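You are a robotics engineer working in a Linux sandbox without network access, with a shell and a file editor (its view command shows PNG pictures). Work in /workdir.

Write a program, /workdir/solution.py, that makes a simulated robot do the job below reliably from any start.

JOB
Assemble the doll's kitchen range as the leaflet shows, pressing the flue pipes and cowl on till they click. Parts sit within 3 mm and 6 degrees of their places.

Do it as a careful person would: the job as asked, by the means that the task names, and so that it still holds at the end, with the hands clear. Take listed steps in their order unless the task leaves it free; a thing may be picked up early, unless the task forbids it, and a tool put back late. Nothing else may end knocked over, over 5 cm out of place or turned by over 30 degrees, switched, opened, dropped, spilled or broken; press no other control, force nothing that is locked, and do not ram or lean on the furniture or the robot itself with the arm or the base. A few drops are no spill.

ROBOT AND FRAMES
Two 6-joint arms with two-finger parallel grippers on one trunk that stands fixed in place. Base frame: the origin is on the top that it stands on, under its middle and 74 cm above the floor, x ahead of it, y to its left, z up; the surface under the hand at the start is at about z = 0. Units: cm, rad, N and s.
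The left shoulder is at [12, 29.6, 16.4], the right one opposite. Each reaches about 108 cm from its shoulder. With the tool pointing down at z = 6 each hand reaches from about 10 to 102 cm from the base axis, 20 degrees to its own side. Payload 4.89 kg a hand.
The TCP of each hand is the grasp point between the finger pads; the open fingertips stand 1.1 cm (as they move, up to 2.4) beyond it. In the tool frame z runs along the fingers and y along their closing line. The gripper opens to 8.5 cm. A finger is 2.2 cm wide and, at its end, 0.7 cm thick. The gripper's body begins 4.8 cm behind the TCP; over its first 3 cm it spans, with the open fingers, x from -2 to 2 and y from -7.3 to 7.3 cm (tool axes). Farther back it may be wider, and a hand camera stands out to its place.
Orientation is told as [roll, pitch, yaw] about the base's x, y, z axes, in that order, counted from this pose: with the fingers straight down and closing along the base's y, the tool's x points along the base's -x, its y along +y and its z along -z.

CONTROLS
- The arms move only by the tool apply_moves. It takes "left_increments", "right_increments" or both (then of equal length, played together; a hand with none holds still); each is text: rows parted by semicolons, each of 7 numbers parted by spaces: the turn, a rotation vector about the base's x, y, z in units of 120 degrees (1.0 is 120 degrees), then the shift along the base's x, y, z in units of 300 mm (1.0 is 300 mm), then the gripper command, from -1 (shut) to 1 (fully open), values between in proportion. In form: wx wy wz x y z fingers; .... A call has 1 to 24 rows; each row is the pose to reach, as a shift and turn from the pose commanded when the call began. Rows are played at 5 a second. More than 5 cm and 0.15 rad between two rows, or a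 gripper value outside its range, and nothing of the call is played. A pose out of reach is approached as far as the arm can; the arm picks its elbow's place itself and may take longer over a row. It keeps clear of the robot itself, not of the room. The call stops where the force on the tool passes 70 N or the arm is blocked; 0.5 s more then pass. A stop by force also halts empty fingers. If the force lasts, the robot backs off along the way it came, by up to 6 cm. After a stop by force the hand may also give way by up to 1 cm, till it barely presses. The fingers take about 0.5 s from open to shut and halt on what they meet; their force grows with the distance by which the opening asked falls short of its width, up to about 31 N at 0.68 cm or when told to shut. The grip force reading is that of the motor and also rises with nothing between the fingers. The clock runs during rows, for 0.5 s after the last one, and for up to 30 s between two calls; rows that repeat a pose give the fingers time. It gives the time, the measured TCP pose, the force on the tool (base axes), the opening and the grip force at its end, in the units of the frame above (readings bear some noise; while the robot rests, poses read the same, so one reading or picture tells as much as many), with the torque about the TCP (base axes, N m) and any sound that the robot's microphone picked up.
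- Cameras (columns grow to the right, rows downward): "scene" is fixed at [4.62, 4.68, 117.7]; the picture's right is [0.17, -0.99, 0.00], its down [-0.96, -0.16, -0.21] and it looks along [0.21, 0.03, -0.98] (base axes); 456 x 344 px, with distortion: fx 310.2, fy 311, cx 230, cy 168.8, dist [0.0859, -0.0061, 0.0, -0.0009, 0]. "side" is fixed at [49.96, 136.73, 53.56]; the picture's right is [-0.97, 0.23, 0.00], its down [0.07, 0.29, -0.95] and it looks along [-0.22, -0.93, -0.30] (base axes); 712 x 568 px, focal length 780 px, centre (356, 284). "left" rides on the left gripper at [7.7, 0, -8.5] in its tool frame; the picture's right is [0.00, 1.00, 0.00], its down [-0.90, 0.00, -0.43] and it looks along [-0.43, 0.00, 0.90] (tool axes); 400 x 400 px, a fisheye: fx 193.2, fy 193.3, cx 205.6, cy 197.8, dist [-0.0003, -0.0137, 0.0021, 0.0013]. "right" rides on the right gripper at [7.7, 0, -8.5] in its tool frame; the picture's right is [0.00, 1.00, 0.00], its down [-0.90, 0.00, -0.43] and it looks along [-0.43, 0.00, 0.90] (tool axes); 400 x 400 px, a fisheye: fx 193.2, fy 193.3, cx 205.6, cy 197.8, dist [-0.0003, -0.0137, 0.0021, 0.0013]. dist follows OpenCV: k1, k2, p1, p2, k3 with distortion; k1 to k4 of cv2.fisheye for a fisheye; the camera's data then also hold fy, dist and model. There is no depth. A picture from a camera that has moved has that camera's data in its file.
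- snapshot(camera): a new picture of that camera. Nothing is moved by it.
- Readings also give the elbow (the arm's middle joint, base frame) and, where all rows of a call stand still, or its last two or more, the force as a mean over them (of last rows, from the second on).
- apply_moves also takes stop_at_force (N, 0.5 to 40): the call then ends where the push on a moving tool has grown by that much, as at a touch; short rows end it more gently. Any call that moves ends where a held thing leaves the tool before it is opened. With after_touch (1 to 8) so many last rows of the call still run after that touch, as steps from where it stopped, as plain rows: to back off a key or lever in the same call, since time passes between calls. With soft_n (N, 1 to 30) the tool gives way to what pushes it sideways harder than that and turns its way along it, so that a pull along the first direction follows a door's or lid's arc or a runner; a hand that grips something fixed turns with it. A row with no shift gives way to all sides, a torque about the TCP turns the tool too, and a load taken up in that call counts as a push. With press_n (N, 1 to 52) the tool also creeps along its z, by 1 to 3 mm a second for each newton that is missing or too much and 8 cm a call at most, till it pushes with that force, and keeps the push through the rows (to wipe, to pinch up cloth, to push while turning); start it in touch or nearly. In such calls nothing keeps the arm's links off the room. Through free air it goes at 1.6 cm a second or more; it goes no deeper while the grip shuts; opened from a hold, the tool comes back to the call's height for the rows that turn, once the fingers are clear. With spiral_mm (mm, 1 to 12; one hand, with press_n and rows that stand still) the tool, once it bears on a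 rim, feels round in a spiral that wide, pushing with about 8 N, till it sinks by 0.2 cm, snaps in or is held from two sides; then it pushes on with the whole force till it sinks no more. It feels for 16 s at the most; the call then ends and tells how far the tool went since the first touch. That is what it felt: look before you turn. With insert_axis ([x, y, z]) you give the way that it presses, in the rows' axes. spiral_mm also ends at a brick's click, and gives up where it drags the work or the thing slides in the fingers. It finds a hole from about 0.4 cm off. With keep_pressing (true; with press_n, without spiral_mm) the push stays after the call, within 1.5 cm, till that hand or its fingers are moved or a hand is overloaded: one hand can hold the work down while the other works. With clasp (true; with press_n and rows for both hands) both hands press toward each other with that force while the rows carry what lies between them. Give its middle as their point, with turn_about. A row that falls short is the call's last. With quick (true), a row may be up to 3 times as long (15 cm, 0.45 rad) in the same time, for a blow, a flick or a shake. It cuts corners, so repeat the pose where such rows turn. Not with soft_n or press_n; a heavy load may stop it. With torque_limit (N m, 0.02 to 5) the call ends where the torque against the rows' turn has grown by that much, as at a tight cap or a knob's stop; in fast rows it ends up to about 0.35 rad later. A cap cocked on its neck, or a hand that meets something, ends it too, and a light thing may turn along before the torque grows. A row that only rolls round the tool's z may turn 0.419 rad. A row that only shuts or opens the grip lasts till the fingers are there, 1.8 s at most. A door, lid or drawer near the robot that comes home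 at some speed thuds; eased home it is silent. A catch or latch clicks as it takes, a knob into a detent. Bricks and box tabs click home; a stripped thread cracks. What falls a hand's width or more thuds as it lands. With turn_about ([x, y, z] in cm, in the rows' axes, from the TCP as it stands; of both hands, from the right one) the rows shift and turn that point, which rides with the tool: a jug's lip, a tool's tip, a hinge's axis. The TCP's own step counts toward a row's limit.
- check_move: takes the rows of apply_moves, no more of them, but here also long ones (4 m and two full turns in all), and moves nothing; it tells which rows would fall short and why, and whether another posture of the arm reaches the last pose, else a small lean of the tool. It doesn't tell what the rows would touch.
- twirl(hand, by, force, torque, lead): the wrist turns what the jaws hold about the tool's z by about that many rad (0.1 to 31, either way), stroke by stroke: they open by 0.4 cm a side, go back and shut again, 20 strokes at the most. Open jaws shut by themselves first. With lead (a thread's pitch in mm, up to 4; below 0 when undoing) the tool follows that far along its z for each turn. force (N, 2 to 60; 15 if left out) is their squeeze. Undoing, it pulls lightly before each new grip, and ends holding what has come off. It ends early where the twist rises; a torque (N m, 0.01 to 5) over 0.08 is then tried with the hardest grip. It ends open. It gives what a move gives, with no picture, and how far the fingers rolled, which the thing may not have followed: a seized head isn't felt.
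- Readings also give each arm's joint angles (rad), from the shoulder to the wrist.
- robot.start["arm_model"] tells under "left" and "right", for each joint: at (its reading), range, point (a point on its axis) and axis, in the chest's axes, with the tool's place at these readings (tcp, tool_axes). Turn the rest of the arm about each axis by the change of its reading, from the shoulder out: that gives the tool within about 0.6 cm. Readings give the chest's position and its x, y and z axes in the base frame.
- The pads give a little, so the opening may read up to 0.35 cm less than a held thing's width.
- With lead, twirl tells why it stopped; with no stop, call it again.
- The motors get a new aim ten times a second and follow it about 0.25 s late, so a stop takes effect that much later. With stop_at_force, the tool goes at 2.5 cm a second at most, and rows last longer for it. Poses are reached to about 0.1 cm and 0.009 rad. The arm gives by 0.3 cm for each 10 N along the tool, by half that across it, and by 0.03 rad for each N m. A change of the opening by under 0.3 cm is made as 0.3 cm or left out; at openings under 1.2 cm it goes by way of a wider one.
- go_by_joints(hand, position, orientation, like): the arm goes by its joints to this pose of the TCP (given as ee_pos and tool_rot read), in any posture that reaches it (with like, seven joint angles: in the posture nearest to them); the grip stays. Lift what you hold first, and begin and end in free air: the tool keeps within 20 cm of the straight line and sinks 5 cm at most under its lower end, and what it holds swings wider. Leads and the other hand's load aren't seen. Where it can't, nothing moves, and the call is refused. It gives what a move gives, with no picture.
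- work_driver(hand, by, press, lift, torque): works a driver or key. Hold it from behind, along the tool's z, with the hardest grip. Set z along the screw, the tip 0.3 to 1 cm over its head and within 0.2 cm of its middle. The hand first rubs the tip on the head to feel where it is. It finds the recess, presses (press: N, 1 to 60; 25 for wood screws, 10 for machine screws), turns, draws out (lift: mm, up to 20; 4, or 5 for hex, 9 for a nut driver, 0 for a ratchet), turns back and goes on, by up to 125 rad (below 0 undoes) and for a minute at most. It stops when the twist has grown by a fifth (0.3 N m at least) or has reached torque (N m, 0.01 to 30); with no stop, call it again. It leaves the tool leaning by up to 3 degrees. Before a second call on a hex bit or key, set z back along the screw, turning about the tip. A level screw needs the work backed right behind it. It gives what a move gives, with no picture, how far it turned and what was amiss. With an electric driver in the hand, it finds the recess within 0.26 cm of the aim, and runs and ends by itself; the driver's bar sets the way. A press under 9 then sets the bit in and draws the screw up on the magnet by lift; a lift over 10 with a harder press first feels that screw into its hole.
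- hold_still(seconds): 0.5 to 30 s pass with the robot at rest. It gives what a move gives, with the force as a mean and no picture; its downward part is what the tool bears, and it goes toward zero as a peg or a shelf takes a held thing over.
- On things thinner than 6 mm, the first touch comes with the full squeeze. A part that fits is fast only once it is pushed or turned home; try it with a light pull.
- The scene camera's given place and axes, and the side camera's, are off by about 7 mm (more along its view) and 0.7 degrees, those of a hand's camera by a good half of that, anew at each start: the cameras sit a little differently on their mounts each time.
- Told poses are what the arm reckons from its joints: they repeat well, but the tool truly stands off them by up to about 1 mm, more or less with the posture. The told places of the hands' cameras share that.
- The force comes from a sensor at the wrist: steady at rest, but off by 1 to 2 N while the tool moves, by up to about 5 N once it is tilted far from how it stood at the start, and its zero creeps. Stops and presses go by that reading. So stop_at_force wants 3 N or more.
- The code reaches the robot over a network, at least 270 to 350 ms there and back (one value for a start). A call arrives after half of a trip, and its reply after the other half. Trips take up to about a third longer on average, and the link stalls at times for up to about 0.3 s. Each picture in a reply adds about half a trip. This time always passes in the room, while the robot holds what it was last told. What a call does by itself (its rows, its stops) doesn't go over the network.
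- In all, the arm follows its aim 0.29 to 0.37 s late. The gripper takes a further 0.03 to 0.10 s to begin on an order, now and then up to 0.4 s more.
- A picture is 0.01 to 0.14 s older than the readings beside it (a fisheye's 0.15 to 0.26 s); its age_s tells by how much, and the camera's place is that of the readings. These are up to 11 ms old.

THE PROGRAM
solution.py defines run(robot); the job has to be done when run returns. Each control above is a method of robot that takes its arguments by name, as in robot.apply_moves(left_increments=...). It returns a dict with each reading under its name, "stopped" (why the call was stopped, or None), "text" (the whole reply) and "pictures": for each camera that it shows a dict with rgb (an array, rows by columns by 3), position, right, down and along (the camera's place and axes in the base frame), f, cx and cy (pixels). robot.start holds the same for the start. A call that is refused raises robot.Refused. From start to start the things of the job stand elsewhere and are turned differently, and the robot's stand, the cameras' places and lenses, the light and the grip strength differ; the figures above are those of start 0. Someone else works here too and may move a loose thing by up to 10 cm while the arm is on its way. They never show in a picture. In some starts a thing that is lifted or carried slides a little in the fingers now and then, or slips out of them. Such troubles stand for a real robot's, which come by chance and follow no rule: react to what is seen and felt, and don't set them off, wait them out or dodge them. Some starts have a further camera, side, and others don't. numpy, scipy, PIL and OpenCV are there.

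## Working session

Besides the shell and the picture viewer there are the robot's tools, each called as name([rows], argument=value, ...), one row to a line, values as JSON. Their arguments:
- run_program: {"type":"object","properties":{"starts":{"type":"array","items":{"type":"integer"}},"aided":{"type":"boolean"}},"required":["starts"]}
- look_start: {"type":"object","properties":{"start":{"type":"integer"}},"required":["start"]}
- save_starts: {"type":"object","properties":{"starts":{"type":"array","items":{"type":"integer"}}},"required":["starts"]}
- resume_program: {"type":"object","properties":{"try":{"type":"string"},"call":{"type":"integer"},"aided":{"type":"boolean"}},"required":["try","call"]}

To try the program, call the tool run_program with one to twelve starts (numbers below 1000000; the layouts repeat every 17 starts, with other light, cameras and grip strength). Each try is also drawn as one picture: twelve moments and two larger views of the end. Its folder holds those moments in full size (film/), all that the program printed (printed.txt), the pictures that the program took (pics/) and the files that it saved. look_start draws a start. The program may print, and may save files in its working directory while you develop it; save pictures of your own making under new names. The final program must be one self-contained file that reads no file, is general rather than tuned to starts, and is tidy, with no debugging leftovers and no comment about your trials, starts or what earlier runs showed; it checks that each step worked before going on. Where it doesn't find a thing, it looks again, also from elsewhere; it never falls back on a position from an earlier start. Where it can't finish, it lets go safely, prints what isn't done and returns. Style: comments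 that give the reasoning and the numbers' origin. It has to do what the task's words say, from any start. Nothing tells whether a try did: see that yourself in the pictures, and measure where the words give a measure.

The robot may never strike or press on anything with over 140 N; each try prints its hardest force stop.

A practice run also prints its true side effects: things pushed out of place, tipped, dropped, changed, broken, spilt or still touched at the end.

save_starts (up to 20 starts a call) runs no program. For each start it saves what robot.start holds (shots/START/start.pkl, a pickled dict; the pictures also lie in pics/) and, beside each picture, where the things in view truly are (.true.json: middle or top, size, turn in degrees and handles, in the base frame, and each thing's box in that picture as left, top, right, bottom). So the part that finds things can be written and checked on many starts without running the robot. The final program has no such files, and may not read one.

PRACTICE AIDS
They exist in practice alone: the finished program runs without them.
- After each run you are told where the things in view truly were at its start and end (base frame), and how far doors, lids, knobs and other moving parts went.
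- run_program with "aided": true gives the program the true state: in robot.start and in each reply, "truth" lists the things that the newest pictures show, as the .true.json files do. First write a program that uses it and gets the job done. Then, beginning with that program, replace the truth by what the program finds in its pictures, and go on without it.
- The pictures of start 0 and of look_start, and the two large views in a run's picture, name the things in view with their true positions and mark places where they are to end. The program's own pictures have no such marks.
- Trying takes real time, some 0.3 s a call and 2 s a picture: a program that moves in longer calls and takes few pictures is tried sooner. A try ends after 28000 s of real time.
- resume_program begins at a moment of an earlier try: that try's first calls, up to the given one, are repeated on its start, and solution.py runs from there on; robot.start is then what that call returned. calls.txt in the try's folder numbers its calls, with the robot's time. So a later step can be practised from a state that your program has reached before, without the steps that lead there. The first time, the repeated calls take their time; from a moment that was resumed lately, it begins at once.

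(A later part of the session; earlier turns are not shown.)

```bash
cd /workdir && cat src/10_maths.py src/20_shapes.py src/30_models.py
```

```text
import itertools
from dataclasses import dataclass, replace
from functools import cached_property, lru_cache

import cv2
import numpy as np
from scipy import ndimage
from scipy.optimize import linear_sum_assignment
from scipy.spatial import ConvexHull
from scipy.spatial.transform import Rotation

# --------------------------------------------------------------------------
# Rigid motions. Lengths are in cm, poses are 4 x 4 matrices.
# --------------------------------------------------------------------------

X, Y, Z = np.eye(3)
DOWN = np.diag([-1.0, 1.0, -1.0])  # tool axes at roll = pitch = yaw = 0


def unit(v):
    v = np.asarray(v, float)
    return v / np.maximum(np.linalg.norm(v, axis=-1, keepdims=True), 1e-12)


def cross(u, v):
    return np.array([u[1] * v[2] - u[2] * v[1], u[2] * v[0] - u[0] * v[2], u[0] * v[1] - u[1] * v[0]])


def turn(vector):
    """Rotation matrix of a rotation vector in rad."""
    return cv2.Rodrigues(np.asarray(vector, float))[0]


def about(axis, degrees):
    return turn(unit(axis) * np.radians(degrees))


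def turn_vector(matrix):
    return Rotation.from_matrix(matrix[:3, :3]).as_rotvec()


def pose(position=(0, 0, 0), rotation=np.eye(3)):
    matrix = np.eye(4)
    matrix[:3, :3], matrix[:3, 3] = rotation, position
    return matrix


def inverse(a):
    return pose(-a[:3, :3].T @ a[:3, 3], a[:3, :3].T)


def apply(a, points):
    return np.asarray(points, float) @ a[:3, :3].T + a[:3, 3]


def shifted(a, shift):
    return pose(a[:3, 3] + shift, a[:3, :3])


def turned(a, rotation, centre):
    """Pose a, turned about a point that is given in the outer frame."""
    return pose(centre + rotation @ (a[:3, 3] - centre), rotation @ a[:3, :3])


def gap(a, b):
    """Distance in cm and angle in degrees between two poses."""
    cosine = (np.trace(a[:3, :3].T @ b[:3, :3]) - 1) / 2
    return np.linalg.norm(a[:3, 3] - b[:3, 3]), np.degrees(np.arccos(np.clip(cosine, -1, 1)))


def between(a, b, share):
    rotation = turn(share * turn_vector(b[:3, :3] @ a[:3, :3].T)) @ a[:3, :3]
    return pose(a[:3, 3] + share * (b[:3, 3] - a[:3, 3]), rotation)


def twist(a, b, centre):
    """The shift of a point and the turn about it that take pose a to pose b."""
    return np.concatenate([apply(b, centre) - apply(a, centre), turn_vector(b[:3, :3] @ a[:3, :3].T)])


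def twisted(a, change, centre):
    return shifted(turned(a, turn(change[3:]), apply(a, centre)), change[:3])


def angle(u, v):
    return np.degrees(np.arccos(np.clip(unit(u) @ unit(v), -1, 1)))


def swing(u, v):
    """The shortest rotation that takes direction u to direction v."""
    axis = cross(u, v)
    return about(axis if np.linalg.norm(axis) > 1e-9 else cross(u, [0.6, 0.8, 0.1]), angle(u, v))


# --------------------------------------------------------------------------
# Shapes: unions of boxes and cones, less holes. They give the edges that a
# camera would see, the colour along each ray and the distance to a point.
# --------------------------------------------------------------------------

class Box:
    def __init__(self, xs, ys, zs, paint, at=np.eye(4)):
        corners = np.sort(np.array([xs, ys, zs], float), axis=1)
        self.at = at @ pose(corners.mean(axis=1))
        self.half = (corners[:, 1] - corners[:, 0]) / 2
        self.paint = paint

    def span(self, eye, rays):
        """Where the rays enter and leave the solid."""
        rays = np.where(np.abs(rays) < 1e-9, 1e-9, rays)
        middle, reach = -eye / rays, self.half / np.abs(rays)
        near, far = middle - reach, middle + reach
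        return (np.maximum(np.maximum(near[:, 0], near[:, 1]), near[:, 2]),
                np.minimum(np.minimum(far[:, 0], far[:, 1]), far[:, 2]))

    def normals(self, points):
        return np.eye(3)[np.argmax(np.abs(points) - self.half, axis=1)] * np.sign(points)

    def distance(self, points):
        out = np.abs(points) - self.half
        return np.linalg.norm(np.maximum(out, 0), axis=-1) + np.minimum(out.max(axis=-1), 0)

    def creases(self, step):
        points, tangents = [], []
        for axis in range(3):
            along = spread(self.half[axis], step)
            for signs in itertools.product((-1, 1), repeat=2):
                line = np.tile(np.insert(signs, axis, 0) * self.half, (len(along), 1))
                line[:, axis] = along
                points.append(line)
                tangents.append(np.tile(np.eye(3)[axis], (len(along), 1)))
        return np.vstack(points), np.vstack(tangents)

    def limbs(self, eye, step):
        return np.zeros((0, 3)), np.zeros((0, 3))


class Cone:
    def __init__(self, zs, radii, paint, at=np.eye(4)):
        self.at = at @ pose([0, 0, (zs[0] + zs[1]) / 2])
        self.radius = (radii[0] + radii[1]) / 2
        self.slope = (radii[1] - radii[0]) / (zs[1] - zs[0])
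        self.half = np.array([max(radii), max(radii), abs(zs[1] - zs[0]) / 2])
        self.paint = paint

    def span(self, eye, rays):
        rise = np.where(np.abs(rays[:, 2]) < 1e-9, 1e-9, rays[:, 2])
        middle, reach = -eye[2] / rise, self.half[2] / np.abs(rise)
        radius, growth = self.radius + self.slope * eye[2], self.slope * rise
        a = rays[:, 0] ** 2 + rays[:, 1] ** 2 - growth ** 2 + 1e-12
        b = rays[:, :2] @ eye[:2] - radius * growth
        square = b ** 2 - a * (eye[:2] @ eye[:2] - radius ** 2)
        root = np.sqrt(np.maximum(square, 0)) / np.abs(a)
        first, second = -b / a - root, -b / a + root
        # A ray that is steeper than the cone's side stays in it to one end.
        near = np.where(a > 0, first, np.where(growth > 0, second, -np.inf))
        far = np.where(a > 0, second, np.where(growth > 0, np.inf, first))
        far = np.where((square < 0) & (a > 0), -np.inf, far)
        return np.maximum(near, middle - reach), np.minimum(far, middle + reach)

    def outside(self, points):
        side = np.hypot(points[..., 0], points[..., 1]) - self.radius - self.slope * points[..., 2]
        return side / np.hypot(1, self.slope), np.abs(points[..., 2]) - self.half[2]

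    def normals(self, points):
        side, end = self.outside(points)
        outward = unit(unit(points * [1, 1, 0]) - self.slope * Z)
        return np.where((side > end)[:, None], outward, np.sign(points[:, 2:]) * Z)

    def distance(self, points):
        side, end = self.outside(points)
        return np.hypot(np.maximum(side, 0), np.maximum(end, 0)) + np.minimum(np.maximum(side, end), 0)

    def creases(self, step):
        points, tangents = [], []
        for z in (-self.half[2], self.half[2]):
            radius = self.radius + self.slope * z
            angles = spread(np.pi, step / max(radius, step))
            ring = np.column_stack([np.cos(angles), np.sin(angles), 0 * angles])
            points.append(radius * ring + z * Z)
            tangents.append(np.cross(Z, ring))
        return np.vstack(points), np.vstack(tangents)

    def limbs(self, eye, step):
        """The two lines along which the side turns away from the eye."""
        cosine = (self.radius + self.slope * eye[2]) / max(np.hypot(eye[0], eye[1]), 1e-9)
        z = spread(self.half[2], step / np.hypot(1, self.slope))[:, None]
        points, tangents = [], []
        for sign in (-1, 1):
            bearing = np.arctan2(eye[1], eye[0]) + sign * np.arccos(np.clip(cosine, -1, 1))
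            outward = np.array([np.cos(bearing), np.sin(bearing), 0])
            points.append((self.radius + self.slope * z) * outward + z * Z)
            tangents.append(np.tile(unit(self.slope * outward + Z), (len(z), 1)))
        return np.vstack(points), np.vstack(tangents)


def spread(half, step):
    """Evenly spaced values in -half..half, about a step apart."""
    count = max(1, int(2 * half / step + 0.487))
    return ((np.arange(count) + 0.5) / count * 2 - 1) * half


def lathe(profile, paint, at=np.eye(4)):
    """Cones through a list of (height, radius) about the z axis."""
    return [Cone((a[0], b[0]), (a[1], b[1]), paint, at)
            for a, b in zip(profile, profile[1:]) if b[0] != a[0]]


def wire(points, radius, paint):
    """Rods from point to point."""
    points = np.array(points, float)
    return [Cone((0, np.linalg.norm(b - a)), (radius, radius), paint, pose(a, swing(Z, b - a)))
            for a, b in zip(points, points[1:])]


class Shape:
    def __init__(self, solids, holes=(), step=0.16):
        self.solids, self.holes, self.step = list(solids), list(holes), step
        self.members = self.solids + self.holes
        self.into = [inverse(s.at) for s in self.members]
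        self.paints = np.array([s.paint for s in self.members])
        creases = [s.creases(step) for s in self.members]
        self.points = np.vstack([apply(s.at, c[0]) for s, c in zip(self.members, creases)])
        self.tangents = np.vstack([c[1] @ s.at[:3, :3].T for s, c in zip(self.members, creases)])
        self.skin = self.points[np.abs(self.distance(self.points)) < 0.005]
        self.low, self.high = self.skin.min(axis=0), self.skin.max(axis=0)
        self.centre = (self.low + self.high) / 2
        self.radius = np.linalg.norm(self.skin - self.centre, axis=1).max() + step

    def distance(self, points):
        each = [s.distance(apply(into, points)) for s, into in zip(self.members, self.into)]
        result = np.min(each[:len(self.solids)], axis=0)
        for hole in each[len(self.solids):]:
            result = np.maximum(result, -hole)
        return result

    def edges(self, eye):
        points, tangents = [self.points], [self.tangents]
        for solid, into in zip(self.members, self.into):
            if isinstance(solid, Cone):
                p, t = solid.limbs(apply(into, eye), self.step)
                points.append(apply(solid.at, p))
                tangents.append(t @ solid.at[:3, :3].T)
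        return np.vstack(points), np.vstack(tangents)

    def cast(self, eye, rays):
        """Depth of the first hit along each unit ray, and the member hit."""
        spans = [s.span(apply(into, eye), rays @ s.at[:3, :3]) for s, into in zip(self.members, self.into)]
        count = len(self.solids)
        near, far = np.array([s[0] for s in spans[:count]]), np.array([s[1] for s in spans[:count]])
        member = np.repeat(np.arange(count)[:, None], len(rays), axis=1)
        for index, (enter, leave) in enumerate(spans[count:], count):
            within = (near > enter) & (near < leave)
            near, member = np.where(within, leave, near), np.where(within, index, member)
        near = np.where((near < far) & (near > 0), near, np.inf)
        first, columns = np.argmin(near, axis=0), np.arange(len(rays))
        return near[first, columns], member[first, columns]

    def normals(self, points, member):
        result = np.zeros_like(points)
        for index in np.unique(member):
            solid, chosen = self.members[index], member == index
            sign = 1 if index < len(self.solids) else -1
            result[chosen] = sign * solid.normals(apply(self.into[index], points[chosen])) @ solid.at[:3, :3].T
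        return result
# --------------------------------------------------------------------------
# The kit and the workplace, as measured in the hand cameras' pictures.
# The range's frame: origin under the middle of its body on the board's top,
# x to its back, y to the left (the fire box's side), z up.
# --------------------------------------------------------------------------

BOARD_TOP = 0.9
FLOOR, LEDGE, WALL_TOP, HOB_TOP = 2.8, 4.6, 8.4, 9.0  # heights in the range
FIRE_Y, OVEN_Y, INSIDE_X, GROOVE_X = 3.7, -2.4, 0.24, -2.42  # middles in the range
HOLE_X, HOLE_Y, FLUE_X = -0.71, 4.12, 2.0  # places on the hob
PIN = 0.9  # length of the pins that take the flue's parts
FORWARD = about(Y, -90)  # takes z to the range's front


def range_shape():
    tall = (FLOOR, WALL_TOP)
    solids = [Box((-6.2, 4.35), (-9.05, 9.05), (0, 1.13), "slate"),
              Box((-2.8, 2.8), (-6.2, 6.2), (2.4, FLOOR), "green"),
              Box((-4.2, -2.8), (1.75, 5.7), (2.4, FLOOR), "green"),  # apron
              Box((-2.8, -2.02), (1.5, 5.9), (4.35, LEDGE), "green"),  # sill
              Box((2.5, 2.8), (-6.2, 6.2), tall, "green")]
    solids += [Box((-2.8, 2.8), ys, tall, "green") for ys in ((-6.2, -5.9), (1.1, 1.5), (5.9, 6.2))]
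    for ys in ((-5.9, -5.5), (0.7, 1.1), (1.5, 1.9), (5.5, 5.9)):  # lips of the grooves
        solids += [Box(xs, ys, tall, "green") for xs in ((-2.8, -2.62), (-2.2, -2.02))]
    solids += [Box((-2.02, 2.5), ys, (FLOOR, LEDGE), "black") for ys in ((1.5, 1.9), (5.5, 5.9))]
    rim = pose([INSIDE_X, OVEN_Y, FLOOR])
    for s in (-1, 1):
        solids += [Box((1.25 * s, 1.65 * s), (-2.57, 2.57), (0, 0.3), "black", rim),
                   Box((-1.25, 1.25), (2.17 * s, 2.57 * s), (0, 0.3), "black", rim)]
    return Shape(solids, step=0.2)


RANGE = range_shape()
BOARD = Shape([Box((-7.7, 24.3), (-39, 39), (-BOARD_TOP, 0), "board")], step=1.0)
# Two slotted holders and two pegs are fixed on the board.
SLOT_DEPTH = 1.2


def holder(x, y, length, slot):
    """Four walls round a slot that is 0.36 wide."""
    return Shape([Box(xs, ys, (0, SLOT_DEPTH), "wood", pose([x, y, 0], about(Z, a))) for a in (0, 180)
                  for xs, ys in (((0.18, 0.79), (-length / 2, length / 2)), ((-0.18, 0.18), (slot / 2, length / 2)))])


HOLDERS = {holder(4.78, 23, 5.62, 4.42): 4.42, holder(12.28, 25, 8.2, 7): 7}  # with their slots' lengths
FIXTURES = [*HOLDERS, *(Shape([Cone((0, 0.85), (0.42, 0.42), "wood", pose([4.8, y, 0]))]) for y in (-22.5, -29.5))]
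# The leaflet leans back by 36 degrees behind the board; this is the room it may take.
LEAFLET = Shape([Box((0, 20), (-32, 27), (0, 34), "paper", pose([24.3, 0, -BOARD_TOP], about(Y, 36)))], step=4)
# In the base frame: the walls, the shelf over the table's back, and the feet of the mast and the arms.
ROOM = Shape([Box((72, 90), (-80, 100), (0, 120), "wall"), Box((-60, 90), (-80, -61.5), (0, 120), "wall"),
              Box((45, 90), (-80, 100), (68, 120), "wall")], step=20)
MAST = Shape([Cone((0, 4.8), (5.3, 5.3), "robot"), Cone((4.8, 9), (4.6, 3.4), "robot"),
              Box((-7, 7), (-2.8, 2.8), (8.5, 12), "robot")], step=0.5)
FEET = [Shape([Cone((0, 3), (8.3, 8.3), "robot", pose([6, y, 0]))], step=0.5) for y in (-42, 42)]


# Where a pinch's middle may lie on the pad, from its end and from its middle line, and what that costs.
BITES = ((0.8, 0, 0), (0.55, 0, 0.3), (0.55, 0.5, 0.6), (0.55, -0.5, 0.6), (0.3, 0, 1), (0.35, 0.75, 1.3), (0.35, -0.75, 1.3))


@dataclass
class Pinch:
    """Two opposite faces that the pads can take: their middle, the closing
    line and the width. Round or sloping faces let the pads climb off."""
    point: tuple
    axis: np.ndarray
    width: float
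    room: float = 1.0  # how much wider the jaws open on their way to it
    cost: float = 0.0
    short: float = 0.0  # the fingers are in the way for so much of the way in


@dataclass(eq=False)
class Part:
    name: str
    shape: Shape
    seat: tuple  # where the middle of its underside ends, in the range
    order: int  # in how many turns about its z it looks the same
    pinches: list
    travel: float  # the straight way in, from where it first comes close
    play: float  # how far it may be off to the side on that way
    wires: list = ()  # thin handles on a round body; only they tell how it is turned
    out: tuple = (0, 0, 1)  # the way in, reversed
    tipped: tuple = (0, 0)  # degrees and height at which it is let go, where no finger fits behind it
    clicks: bool = False
    push: tuple = None  # where the shut fingertips are when they push it home
    host: str = None  # the part that it is centred on, if not the range

    def __post_init__(self):
        self.turns = [pose(rotation=about(Z, 360 * i / self.order)) for i in range(self.order)]
        self.plain = replace(self, order=ROUND, wires=()) if self.wires else self
        if self.wires:
            self.shape = Shape(self.shape.solids + self.wires, self.shape.holes)

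    def let_go(self, pinch):
        """The pose in the range at which the fingers leave it."""
        degrees, height = self.tipped
        at = turned(np.eye(4), about(Y, -degrees), self.shape.low * X)
        return shifted(at, np.add(self.seat, height * Z + pinch.short * np.array(self.out)))


ROUND = 24


def knob(at, scale):
    profile = [(0, 0.16), (0.43, 0.16), (0.43, 0.4), (0.9, 0.4), (1.03, 0.24)]
    return lathe(np.array(profile) * scale, "brass", pose(at, FORWARD))


def door(name, width, height, knob_y, seat):
    shape = Shape([Box((-0.15, 0.15), (-width / 2, width / 2), (0, height), "cream"),
                   *knob((-0.15, knob_y, height / 2), (0.95, 0.88))])
    pinches = [Pinch((-0.78, knob_y, height / 2), Y, 0.7, 1.2, 1.0, height - 1.3),  # face up: by its knob
               Pinch((0, 0.6 - width / 2, height / 2), Z, height),  # face down: by its ends, where the knob props it up
               Pinch((0, 1.7 - width / 2, height / 2), Z, height, 0.7, 1.0),
               Pinch((0, 0, height - 0.3), X, 0.3, 1.4),  # upright: by its faces
               Pinch((0, -0.9, height - 0.4), X, 0.3, 1.4, 0.3, 0.5),  # on its side: by its faces, nearer to the upper corner
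               Pinch((0, 0.45 - width / 2, height - 0.45), X, 0.3, 1.4, 1.5, 1.5)]
    return Part(name, shape, seat, 1, pinches, height, 0.06, push=(0, 0, height))


def pipe(name, length, paint, height, host):
    profile = [(0, 0.82), (0.52, 0.82), (0.52, 0.75), (length - 0.3, 0.75), (length - 0.3, 0.81), (length, 0.81)]
    shape = Shape(lathe(profile, paint) + pin(pose([0, 0, length])), [Cone((-0.003, 1), (0.55, 0.55), paint)])
    pinches = [Pinch((0, 0, z), Y, 1.5, 1.0, abs(z - 0.6 * length) / 3) for z in np.arange(length - 0.9, 0.8, -0.9)]
    return Part(name, shape, (FLUE_X, 0, height), ROUND, pinches, PIN, 0.12,
                clicks=True, push=(0, 0, length + PIN), host=host)


def pin(at):
    return lathe([(0, 0.5), (0.67, 0.5), (PIN, 0.37)], "silver", at)


def kit():
    bars = [Box((c - 0.2, c + 0.2), (-1.8, 1.8), (0, 0.3), "black", pose(rotation=about(Z, a)))
            for c in (-0.96, 0, 0.96) for a in (0, 90)]
    walls = [Box((1.8, 2.1), (-2.1, 2.1), (0, 1.3), "black", pose(rotation=about(Z, a))) for a in range(0, 360, 90)]
    tin = [Box((-1, 1), (-1.5, 1.5), (1.37, 1.87), "loaf"), Box((-0.64, 0.64), (-1.87, 1.87), (1.37, 1.87), "loaf"),
           Box((-1.15, 1.15), (-2.07, 2.07), (0, 1.37), "silver")]
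    pan = Shape([Box((0.2, 4.9), (-1.5, 1.5), (0, 0.2), "black"), Box((-0.27, 0), (-1.7, 1.7), (0, 1.75), "cream"),
                 *(Box(xs, (-1.5, 1.5), (0, 1.2), "black") for xs in ((0, 0.2), (4.9, 5.1))),
                 *(Box((0, 5.1), (1.5 * s, 1.7 * s), (0, 1.2), "black") for s in (-1, 1)),
                 *knob((-0.27, 0, 0.82), (1.32, 1.15))])
    hob = Shape([Box((-2.92, 2.92), (-6.62, 6.62), (0.47, 1.07), "black"), *pin(pose([FLUE_X, 0, 1.07])),
                 *(Box((-1.88, 2.44), (5.5 * s, 5.78 * s), (0, 0.47), "black") for s in (-1, 1))],
                [Cone((0.467, 1.073), (1.3, 1.3), "black", pose([HOLE_X, HOLE_Y * s, 0])) for s in (-1, 0, 1)])
    cowl = Shape(lathe([(0, 0.83), (1.2, 0.83), (1.2, 1.15), (1.38, 1.15), (2.08, 0.18)], "black"),
                 [Cone((-0.003, 1), (0.55, 0.55), "black")])
    pot = Shape(lathe([(0, 1.1), (0.4, 1.1), (0.4, 1.4), (0.6, 1.55), (2.6, 1.55)], "copper"),
                [Cone((0.5, 2.603), (1.42, 1.42), "lining")])
    handle = np.array([(-0.39, 1.55, 2.19), (-0.39, 1.88, 2.19), (0.39, 1.88, 2.19), (0.39, 1.55, 2.19)])
    cover = lathe([(0, 1.08), (0.4, 1.08), (0.4, 1.55), (0.62, 1.55), (0.72, 0.37), (1.23, 0.37),
                   (1.23, 0.6), (2.0, 0.6), (2.15, 0.42)], "silver")
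    lid = (lathe([(0, 1.2), (0.5, 1.2), (0.5, 1.55), (0.7, 1.55), (1.08, 0.3)], "copper")
           + lathe([(1.08, 0.3), (1.28, 0.3), (1.28, 0.49), (1.9, 0.49)], "black"))
    kettle = lathe([(0, 1.05), (0.35, 1.05), (0.35, 1.35), (0.85, 1.57), (1.73, 1.57), (2.33, 1.29), (2.75, 0.2)], "blue")
    spout = wire([(0, -1.55, 1.4), (0, -2.02, 1.82), (0, -2.19, 2.43)], 0.17, "blue")
    bow = wire([(0, 1.1 * np.cos(a), 2.4 + 1.51 * np.sin(a)) for a in np.linspace(0, np.pi, 7)], 0.14, "black")
    return [  # in the leaflet's order; within a step, the oven door and the pot go first, to have room for the fingers
        Part("grate", Shape(bars + walls), (INSIDE_X, FIRE_Y, LEDGE), 4,
             [Pinch((-1.95, 0, 1.0), X, 0.3, 1.0), Pinch((0, 0, 0.65), X, 4.2, 1.0, 2.0)], 3.8, 0.1),
        Part("loaf tin", Shape(tin), (INSIDE_X, OVEN_Y, FLOOR), 2,
             [Pinch((0, 0, 1.15), X, 2.3), Pinch((0, 0, 0.9), Y, 4.14, 1.0, 1.0)], 6.0, 0.1, tipped=(20, 0.03)),
        Part("coal", Shape(lathe([(0, 1.6), (0.88, 1.6), (1.44, 1.13), (1.68, 0.8)], "coal")),
             (INSIDE_X, FIRE_Y, LEDGE + 0.3), ROUND, [Pinch((0, 0, 0.8), X, 3.17)], 3.0, 0.2, tipped=(25, 0.9)),
        Part("ash pan", pan, (-2.8, FIRE_Y, FLOOR), 1,
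             [Pinch((0, 0, 1.0), Y, 3.44, short=2.0), *(Pinch((x, 0, 0.9), Y, 3.44, 0.9, 0.5, 5.1) for x in (2.2, 3.8)),
              *(Pinch((2.5, y, 0.95), Y, 0.2, 1.1, 1.0, 5.1) for y in (-1.6, 1.6))],
             5.1, 0.1, out=(-1, 0, 0), push=(-2.7, 0, 0.45)),
        door("oven door", 6.87, 5.56, -2.32, (GROOVE_X, OVEN_Y, FLOOR)),
        door("fire door", 4.26, 3.78, -1.08, (GROOVE_X, FIRE_Y, LEDGE)),
        Part("hob", hob, (-0.04, 0, WALL_TOP - 0.47), 1, [Pinch((0, 0, 0.85), X, 5.8)], 0.5, 0.1),
        pipe("long pipe", 5.2, "black", HOB_TOP, "hob"),
        pipe("brass pipe", 2.8, "brass", HOB_TOP + 5.2, "long pipe"),
        Part("cowl", cowl, (FLUE_X, 0, HOB_TOP + 8), ROUND, [Pinch((0, 0, 1.28), Y, 2.28)], PIN, 0.12,
             clicks=True, push=(0, 0, 2.08), host="brass pipe"),
        Part("pot", pot, (HOLE_X, 0, HOB_TOP - 0.4), 2,
             [Pinch((0, 0, 1.9), Y, 3.1, 1.5), *(Pinch((0, 0, 1.6), about(Z, a) @ X, 3.1, 1.0, 1.0) for a in (-25, 0, 25))], 0.5, 0.15,
             wire(handle, 0.06, "brass") + wire(handle * [1, -1, 1], 0.06, "brass"), host="hob"),
        Part("cover", Shape(cover), (HOLE_X, HOLE_Y, HOB_TOP - 0.4), ROUND, [Pinch((0, 0, 1.65), Y, 1.2)], 0.5, 0.15, host="hob"),
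        Part("kettle", Shape(kettle), (HOLE_X, -HOLE_Y, HOB_TOP - 0.4), 1,
             [Pinch((0, 0, 1.4), X, 3.15), *(Pinch((0, 0, 1.4), about(Z, a) @ X, 3.15, 1.0, 0.3) for a in (-30, 30))],
             0.5, 0.15, spout + bow, host="hob"),
        Part("lid", Shape(lid), (HOLE_X, 0, HOB_TOP + 1.7), ROUND, [Pinch((0, 0, 1.62), Y, 0.98)], 0.5, 0.12, host="pot"),
    ]
```

```bash
cd /workdir && cat src/40_robot.py src/50_space.py
```

```text
# --------------------------------------------------------------------------
# The robot: its hands, its arms and the calls that move them.
# --------------------------------------------------------------------------

class Trouble(Exception):
    """A step went wrong in a way that a new look and a new try may mend."""


WIDE = 8.52  # the jaws' full opening
MOUNT = pose([7.68, 0, -8.45], np.array([[0, 1, 0], [-0.9028, 0, -0.43], [-0.43, 0, 0.9028]]).T)


def finger_tip(opening):
    """How far the fingertips stand beyond the TCP: they swing on links of 5.75 cm."""
    return np.sqrt(5.749 ** 2 - (opening / 2 - 0.57) ** 2) - 3.3


def finger_links(opening):
    """The three links behind the finger on the +y side, as ends in (y, z), and their half width in x."""
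    h, joint = opening / 2, finger_tip(opening) - 4.45
    elbow = (h + 2.35, joint - 0.35)
    return [((h + 1.3, joint + 0.25), elbow, 1.3), ((1.27, -7.8), (h + 0.75, joint), 1.95),
            ((h + 2.5, joint - 0.65), (5.5 + 0.17 * h, -6.35 - 0.55 * h), 1.3)]


@lru_cache(maxsize=None)
def hand_shape(opening):
    """The hand in its tool frame. The steps on a finger's back were found by touch."""
    solids = [Box((-2, 2), (-3.6, 3.6), (-7.8, -4.8), "robot"), Cone((-16, -7.8), (4.2, 4.2), "robot"),
              Box((-5.6, -3), (-2, 2), (-11, -7), "robot"), Box((-1.4, 1.4), (-1.4, 1.4), (-2.7, -0.1), "robot", MOUNT)]
    for side in (np.eye(4), pose(rotation=about(Z, 180))):
        tip = side @ pose([0, opening / 2, finger_tip(opening)])
        solids += [Box((-1.1, 1.1), (0, 0.68), (-3.75, 0), "robot", tip),
                   Box((-0.75, 0.75), (0.68, 1.08), (-3.9, -0.55), "robot", tip),
                   Box((-0.75, 0.75), (1.08, 1.38), (-3.9, -0.85), "robot", tip)]
        for a, b, half in finger_links(opening):
            a, b = np.array([0, *a]), np.array([0, *b])
            solids.append(Box((-half, half), (-0.55, 0.55), (-0.45, np.linalg.norm(b - a) + 0.45), "robot",
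                              side @ pose(a, about(X, np.degrees(np.arctan2(a[1] - b[1], b[2] - a[2]))))))
    return Shape(solids, step=0.25)


def beads(a, b, count, radius):
    """A row of balls, each as x, y, z and radius."""
    share = np.linspace(0, 1, count)[:, None]
    return np.column_stack([np.asarray(a) * (1 - share) + np.asarray(b) * share, np.full(count, radius)])


def moved_balls(a, balls):
    return np.column_stack([apply(a, balls[:, :3]), balls[:, 3]])


@lru_cache(maxsize=None)
def hand_balls(opening):
    """A rougher and slightly larger hand, for ways through the air."""
    h, tip = opening / 2, finger_tip(opening)
    balls = [beads((0, 0, -8.5), (0, 0, -14), 3, 4.0), beads((-4.3, 0, -8), (-4.3, 0, -10), 2, 2.0),
             beads((8.2, 0, -9.6), (5.5, 0, -10.8), 2, 2.1)]
    for s, x in itertools.product((-1, 1), (-0.55, 0.55)):
        balls.append(beads((x, s * (h + 0.55), tip - 0.55), (x, s * (h + 0.7), tip - 3.3), 4, 0.8))
        balls += [beads((2 * x, s * a[0], a[1]), (2 * x, s * b[0], b[1]), 3, 0.9) for a, b, _ in finger_links(opening)]
    return np.vstack(balls)


def ball_gaps(a, b):
    """Least gap between balls a (..., n, 4) and balls b (..., m, 4)."""
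    squares = sum((a[..., :, None, i] - b[..., None, :, i]) ** 2 for i in range(3))
    return (np.sqrt(squares) - a[..., :, None, 3] - b[..., None, :, 3]).min(axis=(-1, -2))


# The camera mast as the controller keeps clear of it, found with check_move.
POLE = np.vstack([beads((0, 0, 1), (0, 0, 7), 3, 3.8), beads((0, 0, 9), (-15, 0, 82), 26, 2.2)])


class Kinematics:
    """Closed-form kinematics of one arm, in the posture that it starts in.
    The lengths are those between the axes of robot.start["arm_model"]."""

    UPPER, FORE, OFFSET, WRIST, TOOL, SHOULDER = 42.5, 39.2, 13.4, 10.0, 24.2, 13.8

    def __init__(self, name, start):
        model = start["arm_model"][name]
        self.side = 1.0 if name == "right" else -1.0
        self.base = np.array(start["chest position"]) + model["point"][0]
        self.limits = np.delete(np.array(model["range"]), 2, axis=0)
        self.limits[2, 0], self.limits[4] = 0.3, (0.35, np.pi - 0.35)  # away from the stretched elbow and wrist

    def bearings(self, heading):
        cosine, sine = np.cos(heading), np.sin(heading)
        return np.array([cosine, sine, 0]), self.side * np.array([-sine, cosine, 0])

    def chain(self, q):
        ahead, across = self.bearings(self.side * q[0])

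        def leaning(a):
            return np.sin(a) * ahead + np.cos(a) * Z

        elbow = self.base + self.UPPER * leaning(q[1])
        wrist = elbow + self.FORE * leaning(q[1] + q[2])
        link = leaning(q[1] + q[2] - q[3] + np.pi / 2)
        z = np.sin(q[4]) * leaning(q[1] + q[2] - q[3] + np.pi) + np.cos(q[4]) * across
        x = turn(self.side * q[5] * z) @ -link
        position = wrist + self.OFFSET * across + self.WRIST * link + self.TOOL * z
        return pose(position, np.column_stack([x, cross(z, x), z])), across, elbow, wrist, link

    def forward(self, q):
        return self.chain(q)[0]

    def balls(self, q):
        """The tool's pose and the arm as balls: 0-2 the foot, 3-14 the shoulder
        and upper arm, 15-27 the elbow and forearm, 28-38 the wrist."""
        tool, across, elbow, wrist, link = self.chain(q)
        base, z, second = self.base, tool[:3, 2], wrist + self.OFFSET * across
        third = second + self.WRIST * link
        return tool, np.vstack([
            beads(base - 14 * Z, base + 2 * Z, 3, 6.7), beads(base + 4 * across, base + 15.8 * across, 3, 6.0),
            beads(base + self.SHOULDER * across, elbow + self.SHOULDER * across, 9, 5.3),
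            beads(elbow + 2 * across, elbow + 15 * across, 3, 5.9), beads(elbow, wrist, 10, 4.3),
            beads(wrist - 2 * across, second - across, 4, 4.4), beads(second - link, third, 3, 4.6),
            beads(third - 2 * z, third + 9 * z, 4, 4.2)])

    def solve(self, tool, margin=0.05):
        """The joint angles of a pose, or None where it is out of reach."""
        s, z = self.side, tool[:3, 2]
        third = tool[:3, 3] - self.TOOL * z - self.base
        radius = np.hypot(third[0], third[1])
        if radius < self.OFFSET + 2:
            return None
        heading = np.arctan2(third[1], third[0]) - s * np.arcsin(self.OFFSET / radius)
        ahead, across = self.bearings(heading)
        link = s * unit(cross(z, across))
        wrist = third - self.WRIST * link
        out, up = wrist @ ahead, wrist[2]
        cosine = (out ** 2 + up ** 2 - self.UPPER ** 2 - self.FORE ** 2) / (2 * self.UPPER * self.FORE)
        if abs(cosine) > 0.995:
            return None
        bend = np.arccos(cosine)
        lean = np.arctan2(out, up) - np.arctan2(self.FORE * np.sin(bend), self.UPPER + self.FORE * cosine)
        pitch = lean + bend + np.pi / 2 - np.arctan2(link @ ahead, link[2])
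        pitch = (pitch - self.limits[3, 0]) % (2 * np.pi) + self.limits[3, 0]
        roll = s * np.arctan2(cross(-link, tool[:3, 0]) @ z, -link @ tool[:3, 0])
        q = np.array([s * heading, lean, bend, pitch, np.arccos(np.clip(z @ across, -1, 1)), roll])
        return q if np.all((q > self.limits[:, 0] + margin) & (q < self.limits[:, 1] - margin)) else None


class Arm:
    # Where an arm waits while the other works: the left turns its shoulder
    # away from the parts; the right has the wall beside it and can't.
    PARKED = {"left": (-2.6, -0.2, 1.6, 1.4, np.pi / 2, 0), "right": (-0.55, -0.3, 1.75, 1.45, np.pi / 2, 0)}

    def __init__(self, robot, name):
        self.robot, self.name = robot, name
        self.kinematics = Kinematics(name, robot.start)
        self.parked = self.kinematics.forward(self.PARKED[name])
        self.parked_balls = self.balls(self.parked, WIDE)
        self.mount = MOUNT  # the camera on the tool, until it is calibrated
        self.read(robot.start)
        self.aim = self.tool  # the commanded pose, which the rows count from
        self.opening = WIDE  # as commanded
        self.load = None  # the part in the jaws and its pose in the tool frame
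        self.other = None

    def read(self, reply):
        rotation = Rotation.from_euler("xyz", reply[self.name + "_tool_rot"]).as_matrix() @ DOWN
        self.tool = pose(reply[self.name + "_ee_pos"], rotation)
        self.width = reply[self.name + "_width"]
        self.force = np.array(reply[self.name + "_ft_force"])
        self.text = reply["text"]

    def balls(self, tool, opening):
        q = self.kinematics.solve(tool, margin=-0.1)
        return np.vstack([self.kinematics.balls(q)[1], moved_balls(tool, hand_balls(round(opening, 1)))])

    def self_clearance(self, balls):
        """Room that is left before the controller would hold the arm back, for balls
        (..., n, 4) of arm and hand. The margins are those that check_move shows."""
        moving, hand = balls[..., 6:, :], balls[..., 39:, :]
        return np.min([ball_gaps(moving, self.other.parked_balls[:39]) - 3.0, ball_gaps(moving, POLE) - 0.8,
                       ball_gaps(balls[..., 32:, :], balls[..., :15, :]) - 3.2,
                       ball_gaps(hand, balls[..., 18:27, :]) - 2.5], axis=0)

    def play(self, rows, **options):
        """Moves the tool through poses. Tells whether a touch stopped it."""
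        for first in range(0, len(rows), 24):
            chunk = rows[first:first + 24]
            numbers = [[*turn_vector(row[:3, :3] @ self.aim[:3, :3].T) / np.radians(120),
                        *(row[:3, 3] - self.aim[:3, 3]) / 30, 2 * self.opening / WIDE - 1] for row in chunk]
            text = "; ".join(" ".join(f"{value:.5f}" for value in row) for row in numbers)
            reply = self.robot.apply_moves(**{self.name + "_increments": text}, **options)
            self.read(reply)
            stopped, short = reply["stopped"], "out of reach" in self.text
            self.aim = self.tool if stopped or short else chunk[-1]
            if stopped and "stop_at_force" in options and "force on the tool changed" in stopped:
                return True
            if stopped or short and gap(self.tool, chunk[-1])[0] > 0.3:
                raise Trouble(stopped or f"the {self.name} arm fell short")
        return False

    def line(self, target, step=1.5, **options):
        """Goes straight to a pose; a last row at rest lets the arm catch up."""
        distance, degrees = gap(self.aim, target)
        count = int(max(1, np.ceil(distance / step), np.ceil(degrees / 6)))
        return self.play([between(self.aim, target, i / count) for i in range(1, count + 1)] + [target], **options)

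    def home_in(self, target, lead):
        """Comes to a pose over the last stretch `lead`. The joints stick and leave the tool up
        to 0.5 mm and 0.4 degrees off, so it moves on in steps, each aimed off by what was missing."""
        self.line(shifted(target, -lead))
        for share in (1, 2 / 3, 1 / 3):
            missing = twist(self.tool, shifted(target, -share * lead), np.zeros(3))
            self.play([twisted(shifted(self.aim, lead / 3), 0.7 * missing, np.zeros(3))] * 2)
            trace(missing)

    def feel(self, direction, distance, force=4, slow=(0, 0.6)):
        """Moves until it touches, and tells whether it did. A stop comes 0.3 s late, so on
        the first and last stretch that are to be slow, rows of 1 mm keep the overshoot at 5 N."""
        stops = [0.0]
        while stops[-1] < distance:
            stops.append(min(distance, stops[-1] + (0.1 if not slow[0] <= stops[-1] <= distance - slow[1] - 0.4 else 0.4)))
        return self.play([shifted(self.aim, direction * stop) for stop in stops[1:] + stops[-1:]], stop_at_force=force)

    def set_jaws(self, opening):
        self.opening = float(np.clip(opening, 0, WIDE))
        self.play([self.aim] * 2)


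# --------------------------------------------------------------------------
# Free space. An obstacle is a shape with its pose in the base frame.
# --------------------------------------------------------------------------

TABLE = Shape([Box((-10, 74), (-60, 75), (-5, 0), "table")], step=20)
CRUISE = 5.3  # above the tallest loose part, wherever someone may have put it


def distances(obstacles, points, reach):
    """Distance from points (n, 3) to the nearest obstacle, as far as a reach."""
    result = np.full(len(points), float(reach))
    for shape, at in obstacles:
        local = (points - at[:3, 3]) @ at[:3, :3]
        near = np.all((local > shape.low - reach) & (local < shape.high + reach), axis=1)
        if near.any():
            result[near] = np.minimum(result[near], shape.distance(local[near]))
    return result


def ball_clearance(obstacles, balls):
    """Least gap to the obstacles, for balls (..., n, 4)."""
    flat = balls.reshape(-1, 4)
    return (distances(obstacles, flat[:, :3], 8) - flat[:, 3]).reshape(balls.shape[:-1]).min(axis=-1)


def is_clear(obstacles, shape, at, margin):
    """Whether a shape keeps a margin from obstacles. Solids first meet with an
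    edge of one of them, so the edges of each are tried against the other."""
    skin, centre = apply(at, shape.skin), apply(at, shape.centre)
    for other, place in obstacles:
        local = apply(inverse(place), centre)
        if np.linalg.norm(local - np.clip(local, other.low, other.high)) > shape.radius + margin:
            continue
        if distances([(other, place)], skin, margin + 0.01).min() < margin:
            return False
        if distances([(shape, at)], apply(place, other.skin), margin + 0.01).min() < margin:
            return False
    return True


def can_stand(arm, tool, opening, obstacles):
    """Whether the arm reaches a pose, clear of the robot and with its links clear of the room."""
    if arm.kinematics.solve(tool) is None:
        return False
    balls = arm.balls(tool, opening)
    return arm.self_clearance(balls) > 0 and ball_clearance(obstacles, balls[6:39]) > 1.5


def load_balls(arm):
    """The held part as small balls in the tool frame."""
    if arm.load is None:
        return np.zeros((0, 4))
    part, held = arm.load
    points = apply(held, part.shape.skin[::max(1, len(part.shape.skin) // 40)])
    return np.column_stack([points, np.full(len(points), 0.3)])


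def leg(arm, a, b):
    """Closely spaced poses from a to b: straight if only the height differs, else by the joints."""
    qa, qb = arm.kinematics.solve(a, -0.1), arm.kinematics.solve(b, -0.1)
    if qa is None or qb is None:
        return None
    distance, degrees = gap(a, b)
    if degrees < 0.1 and np.linalg.norm(a[:2, 3] - b[:2, 3]) < 0.01:
        return [between(a, b, share) for share in np.linspace(0, 1, int(distance / 0.7) + 2)]
    count = int(max(distance / 0.7, np.abs(qb - qa).max() / 0.03, abs(qb[0] - qa[0]) / 0.015)) + 2
    return [a] + [arm.kinematics.forward(q) for q in np.linspace(qa, qb, count)[1:-1]] + [b]


def is_free_way(arm, poses, obstacles):
    """The arm lags and cuts corners, so it needs 1.5 cm of room; less only near ends that have less."""
    poses = poses[:-1:2] + poses[-1:]
    if any(arm.kinematics.solve(p, 0) is None for p in poses[1:]):
        return False
    load = load_balls(arm)
    balls = np.array([np.vstack([arm.balls(p, arm.width), moved_balls(p, load)]) for p in poses])
    moves = np.diff(balls[:, 39:, :3], axis=0)
    gone, flat = (np.insert(np.cumsum(np.linalg.norm(moves[..., :n], axis=2).max(axis=1)), 0, 0) for n in (3, 2))

    def keeps(clearance, margin, slope, rise):
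        """The room that is asked for grows from each end, after a first rise."""
        ramps = [clearance[end] + slope * np.maximum(abs(gone - gone[end]) - rise, abs(flat - flat[end])) for end in (0, -1)]
        return np.all(clearance >= np.minimum(margin, np.minimum(*ramps)) - 0.15)

    return (keeps((balls[:, 39:, 2] - balls[:, 39:, 3]).min(axis=1), CRUISE, 1.0, np.inf)
            and keeps(ball_clearance(obstacles, balls[:, 6:]), 1.5, 0.3, 6)
            and keeps(arm.self_clearance(balls[:, :len(balls[0]) - len(load)]), 0.5, 0, 0))


def rows_along(poses):
    """Rows within the limits of apply_moves, shorter towards both ends of a leg."""
    rows, last = [], poses[0]
    for here, following in zip(poses[1:], poses[2:]):
        to_end = min(gap(here, end)[0] + gap(here, end)[1] / 6 for end in (poses[0], poses[-1]))
        distance, degrees = gap(last, following)
        if distance > min(4.4, 1.8 + 0.7 * to_end) or degrees > 8.2:
            rows.append(here)
            last = here
    return rows + [poses[-1]]


def find_way(arm, target, obstacles):
    """Rows to a pose: over the lowest height that is free, else by a detour."""
    start, random = arm.aim, np.random.default_rng(0)
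    for attempt in range(40):
        height = min(start[2, 3], target[2, 3]) + (0, 3, 6, 10, 14, 19)[attempt % 6]
        stops = [start, *(shifted(end, Z * max(0, height - end[2, 3])) for end in (start, target)), target]
        if attempt >= 6:
            ends = [arm.kinematics.solve(p, -0.1) for p in stops[1:3]]
            if ends[0] is None or ends[1] is None:
                continue
            middle = arm.kinematics.forward((ends[0] + ends[1]) / 2)
            middle = pose([random.uniform(20, 40), middle[1, 3] + random.uniform(-15, 15), random.uniform(16, 30)],
                          swing(middle[:3, 2], -Z) @ middle[:3, :3])
            stops.insert(2, middle)
        legs = [leg(arm, a, b) for a, b in zip(stops, stops[1:]) if max(gap(a, b)) > 0.01]
        if None not in legs and (not legs or is_free_way(arm, sum(legs, []), obstacles)):
            return sum(map(rows_along, legs), []) + [target]
    return None


def viewpoints(arm, point, distance, toward, obstacles):
    """Poses from which the hand's camera sees a point, unhidden and above the
    fingers in its picture. Those from the given direction and near the hand come first."""
    q, options = arm.kinematics.solve(arm.aim, -0.1), []
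    hiding = [thing for thing in obstacles if distances([thing], point[None], 2)[0] > 1.5]
    slants = [np.eye(3)] + [about(Z, a) @ about(Y, b) for b in (15, 30, 45) for a in range(0, 360, 45)]
    for slant, roll, farther in itertools.product(slants, range(0, 360, 30), (0, 5, 12)):
        axes = swing(Z, toward) @ slant @ about(Z, roll) @ DOWN
        eye = point - (distance + farther) * axes[:, 2]
        tool = pose(eye - axes @ arm.mount[:3, 3], axes)
        joints = arm.kinematics.solve(tool, 0.1) if axes[2, 2] < -0.45 else None
        if joints is not None:
            cost = angle(-axes[:, 2], toward) / 10 + farther / 3 + 0.5 * np.abs(joints - q).sum()
            options.append((cost, eye, tool))
    for _, eye, tool in sorted(options, key=lambda option: option[0]):
        if not can_stand(arm, tool, WIDE, obstacles):
            continue
        balls = arm.balls(tool, arm.width)
        sight = beads(point + 2.5 * unit(eye - point), eye, 16, 0.7)
        if (arm.self_clearance(balls) > 1.5 and ball_clearance(obstacles, balls[39:]) > 1.2 and ball_clearance(hiding, sight) > 0
                and ball_gaps(sight, np.vstack([balls[:28], arm.other.parked_balls[:15], POLE[3:]])) > 0.5):
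            yield tool
```

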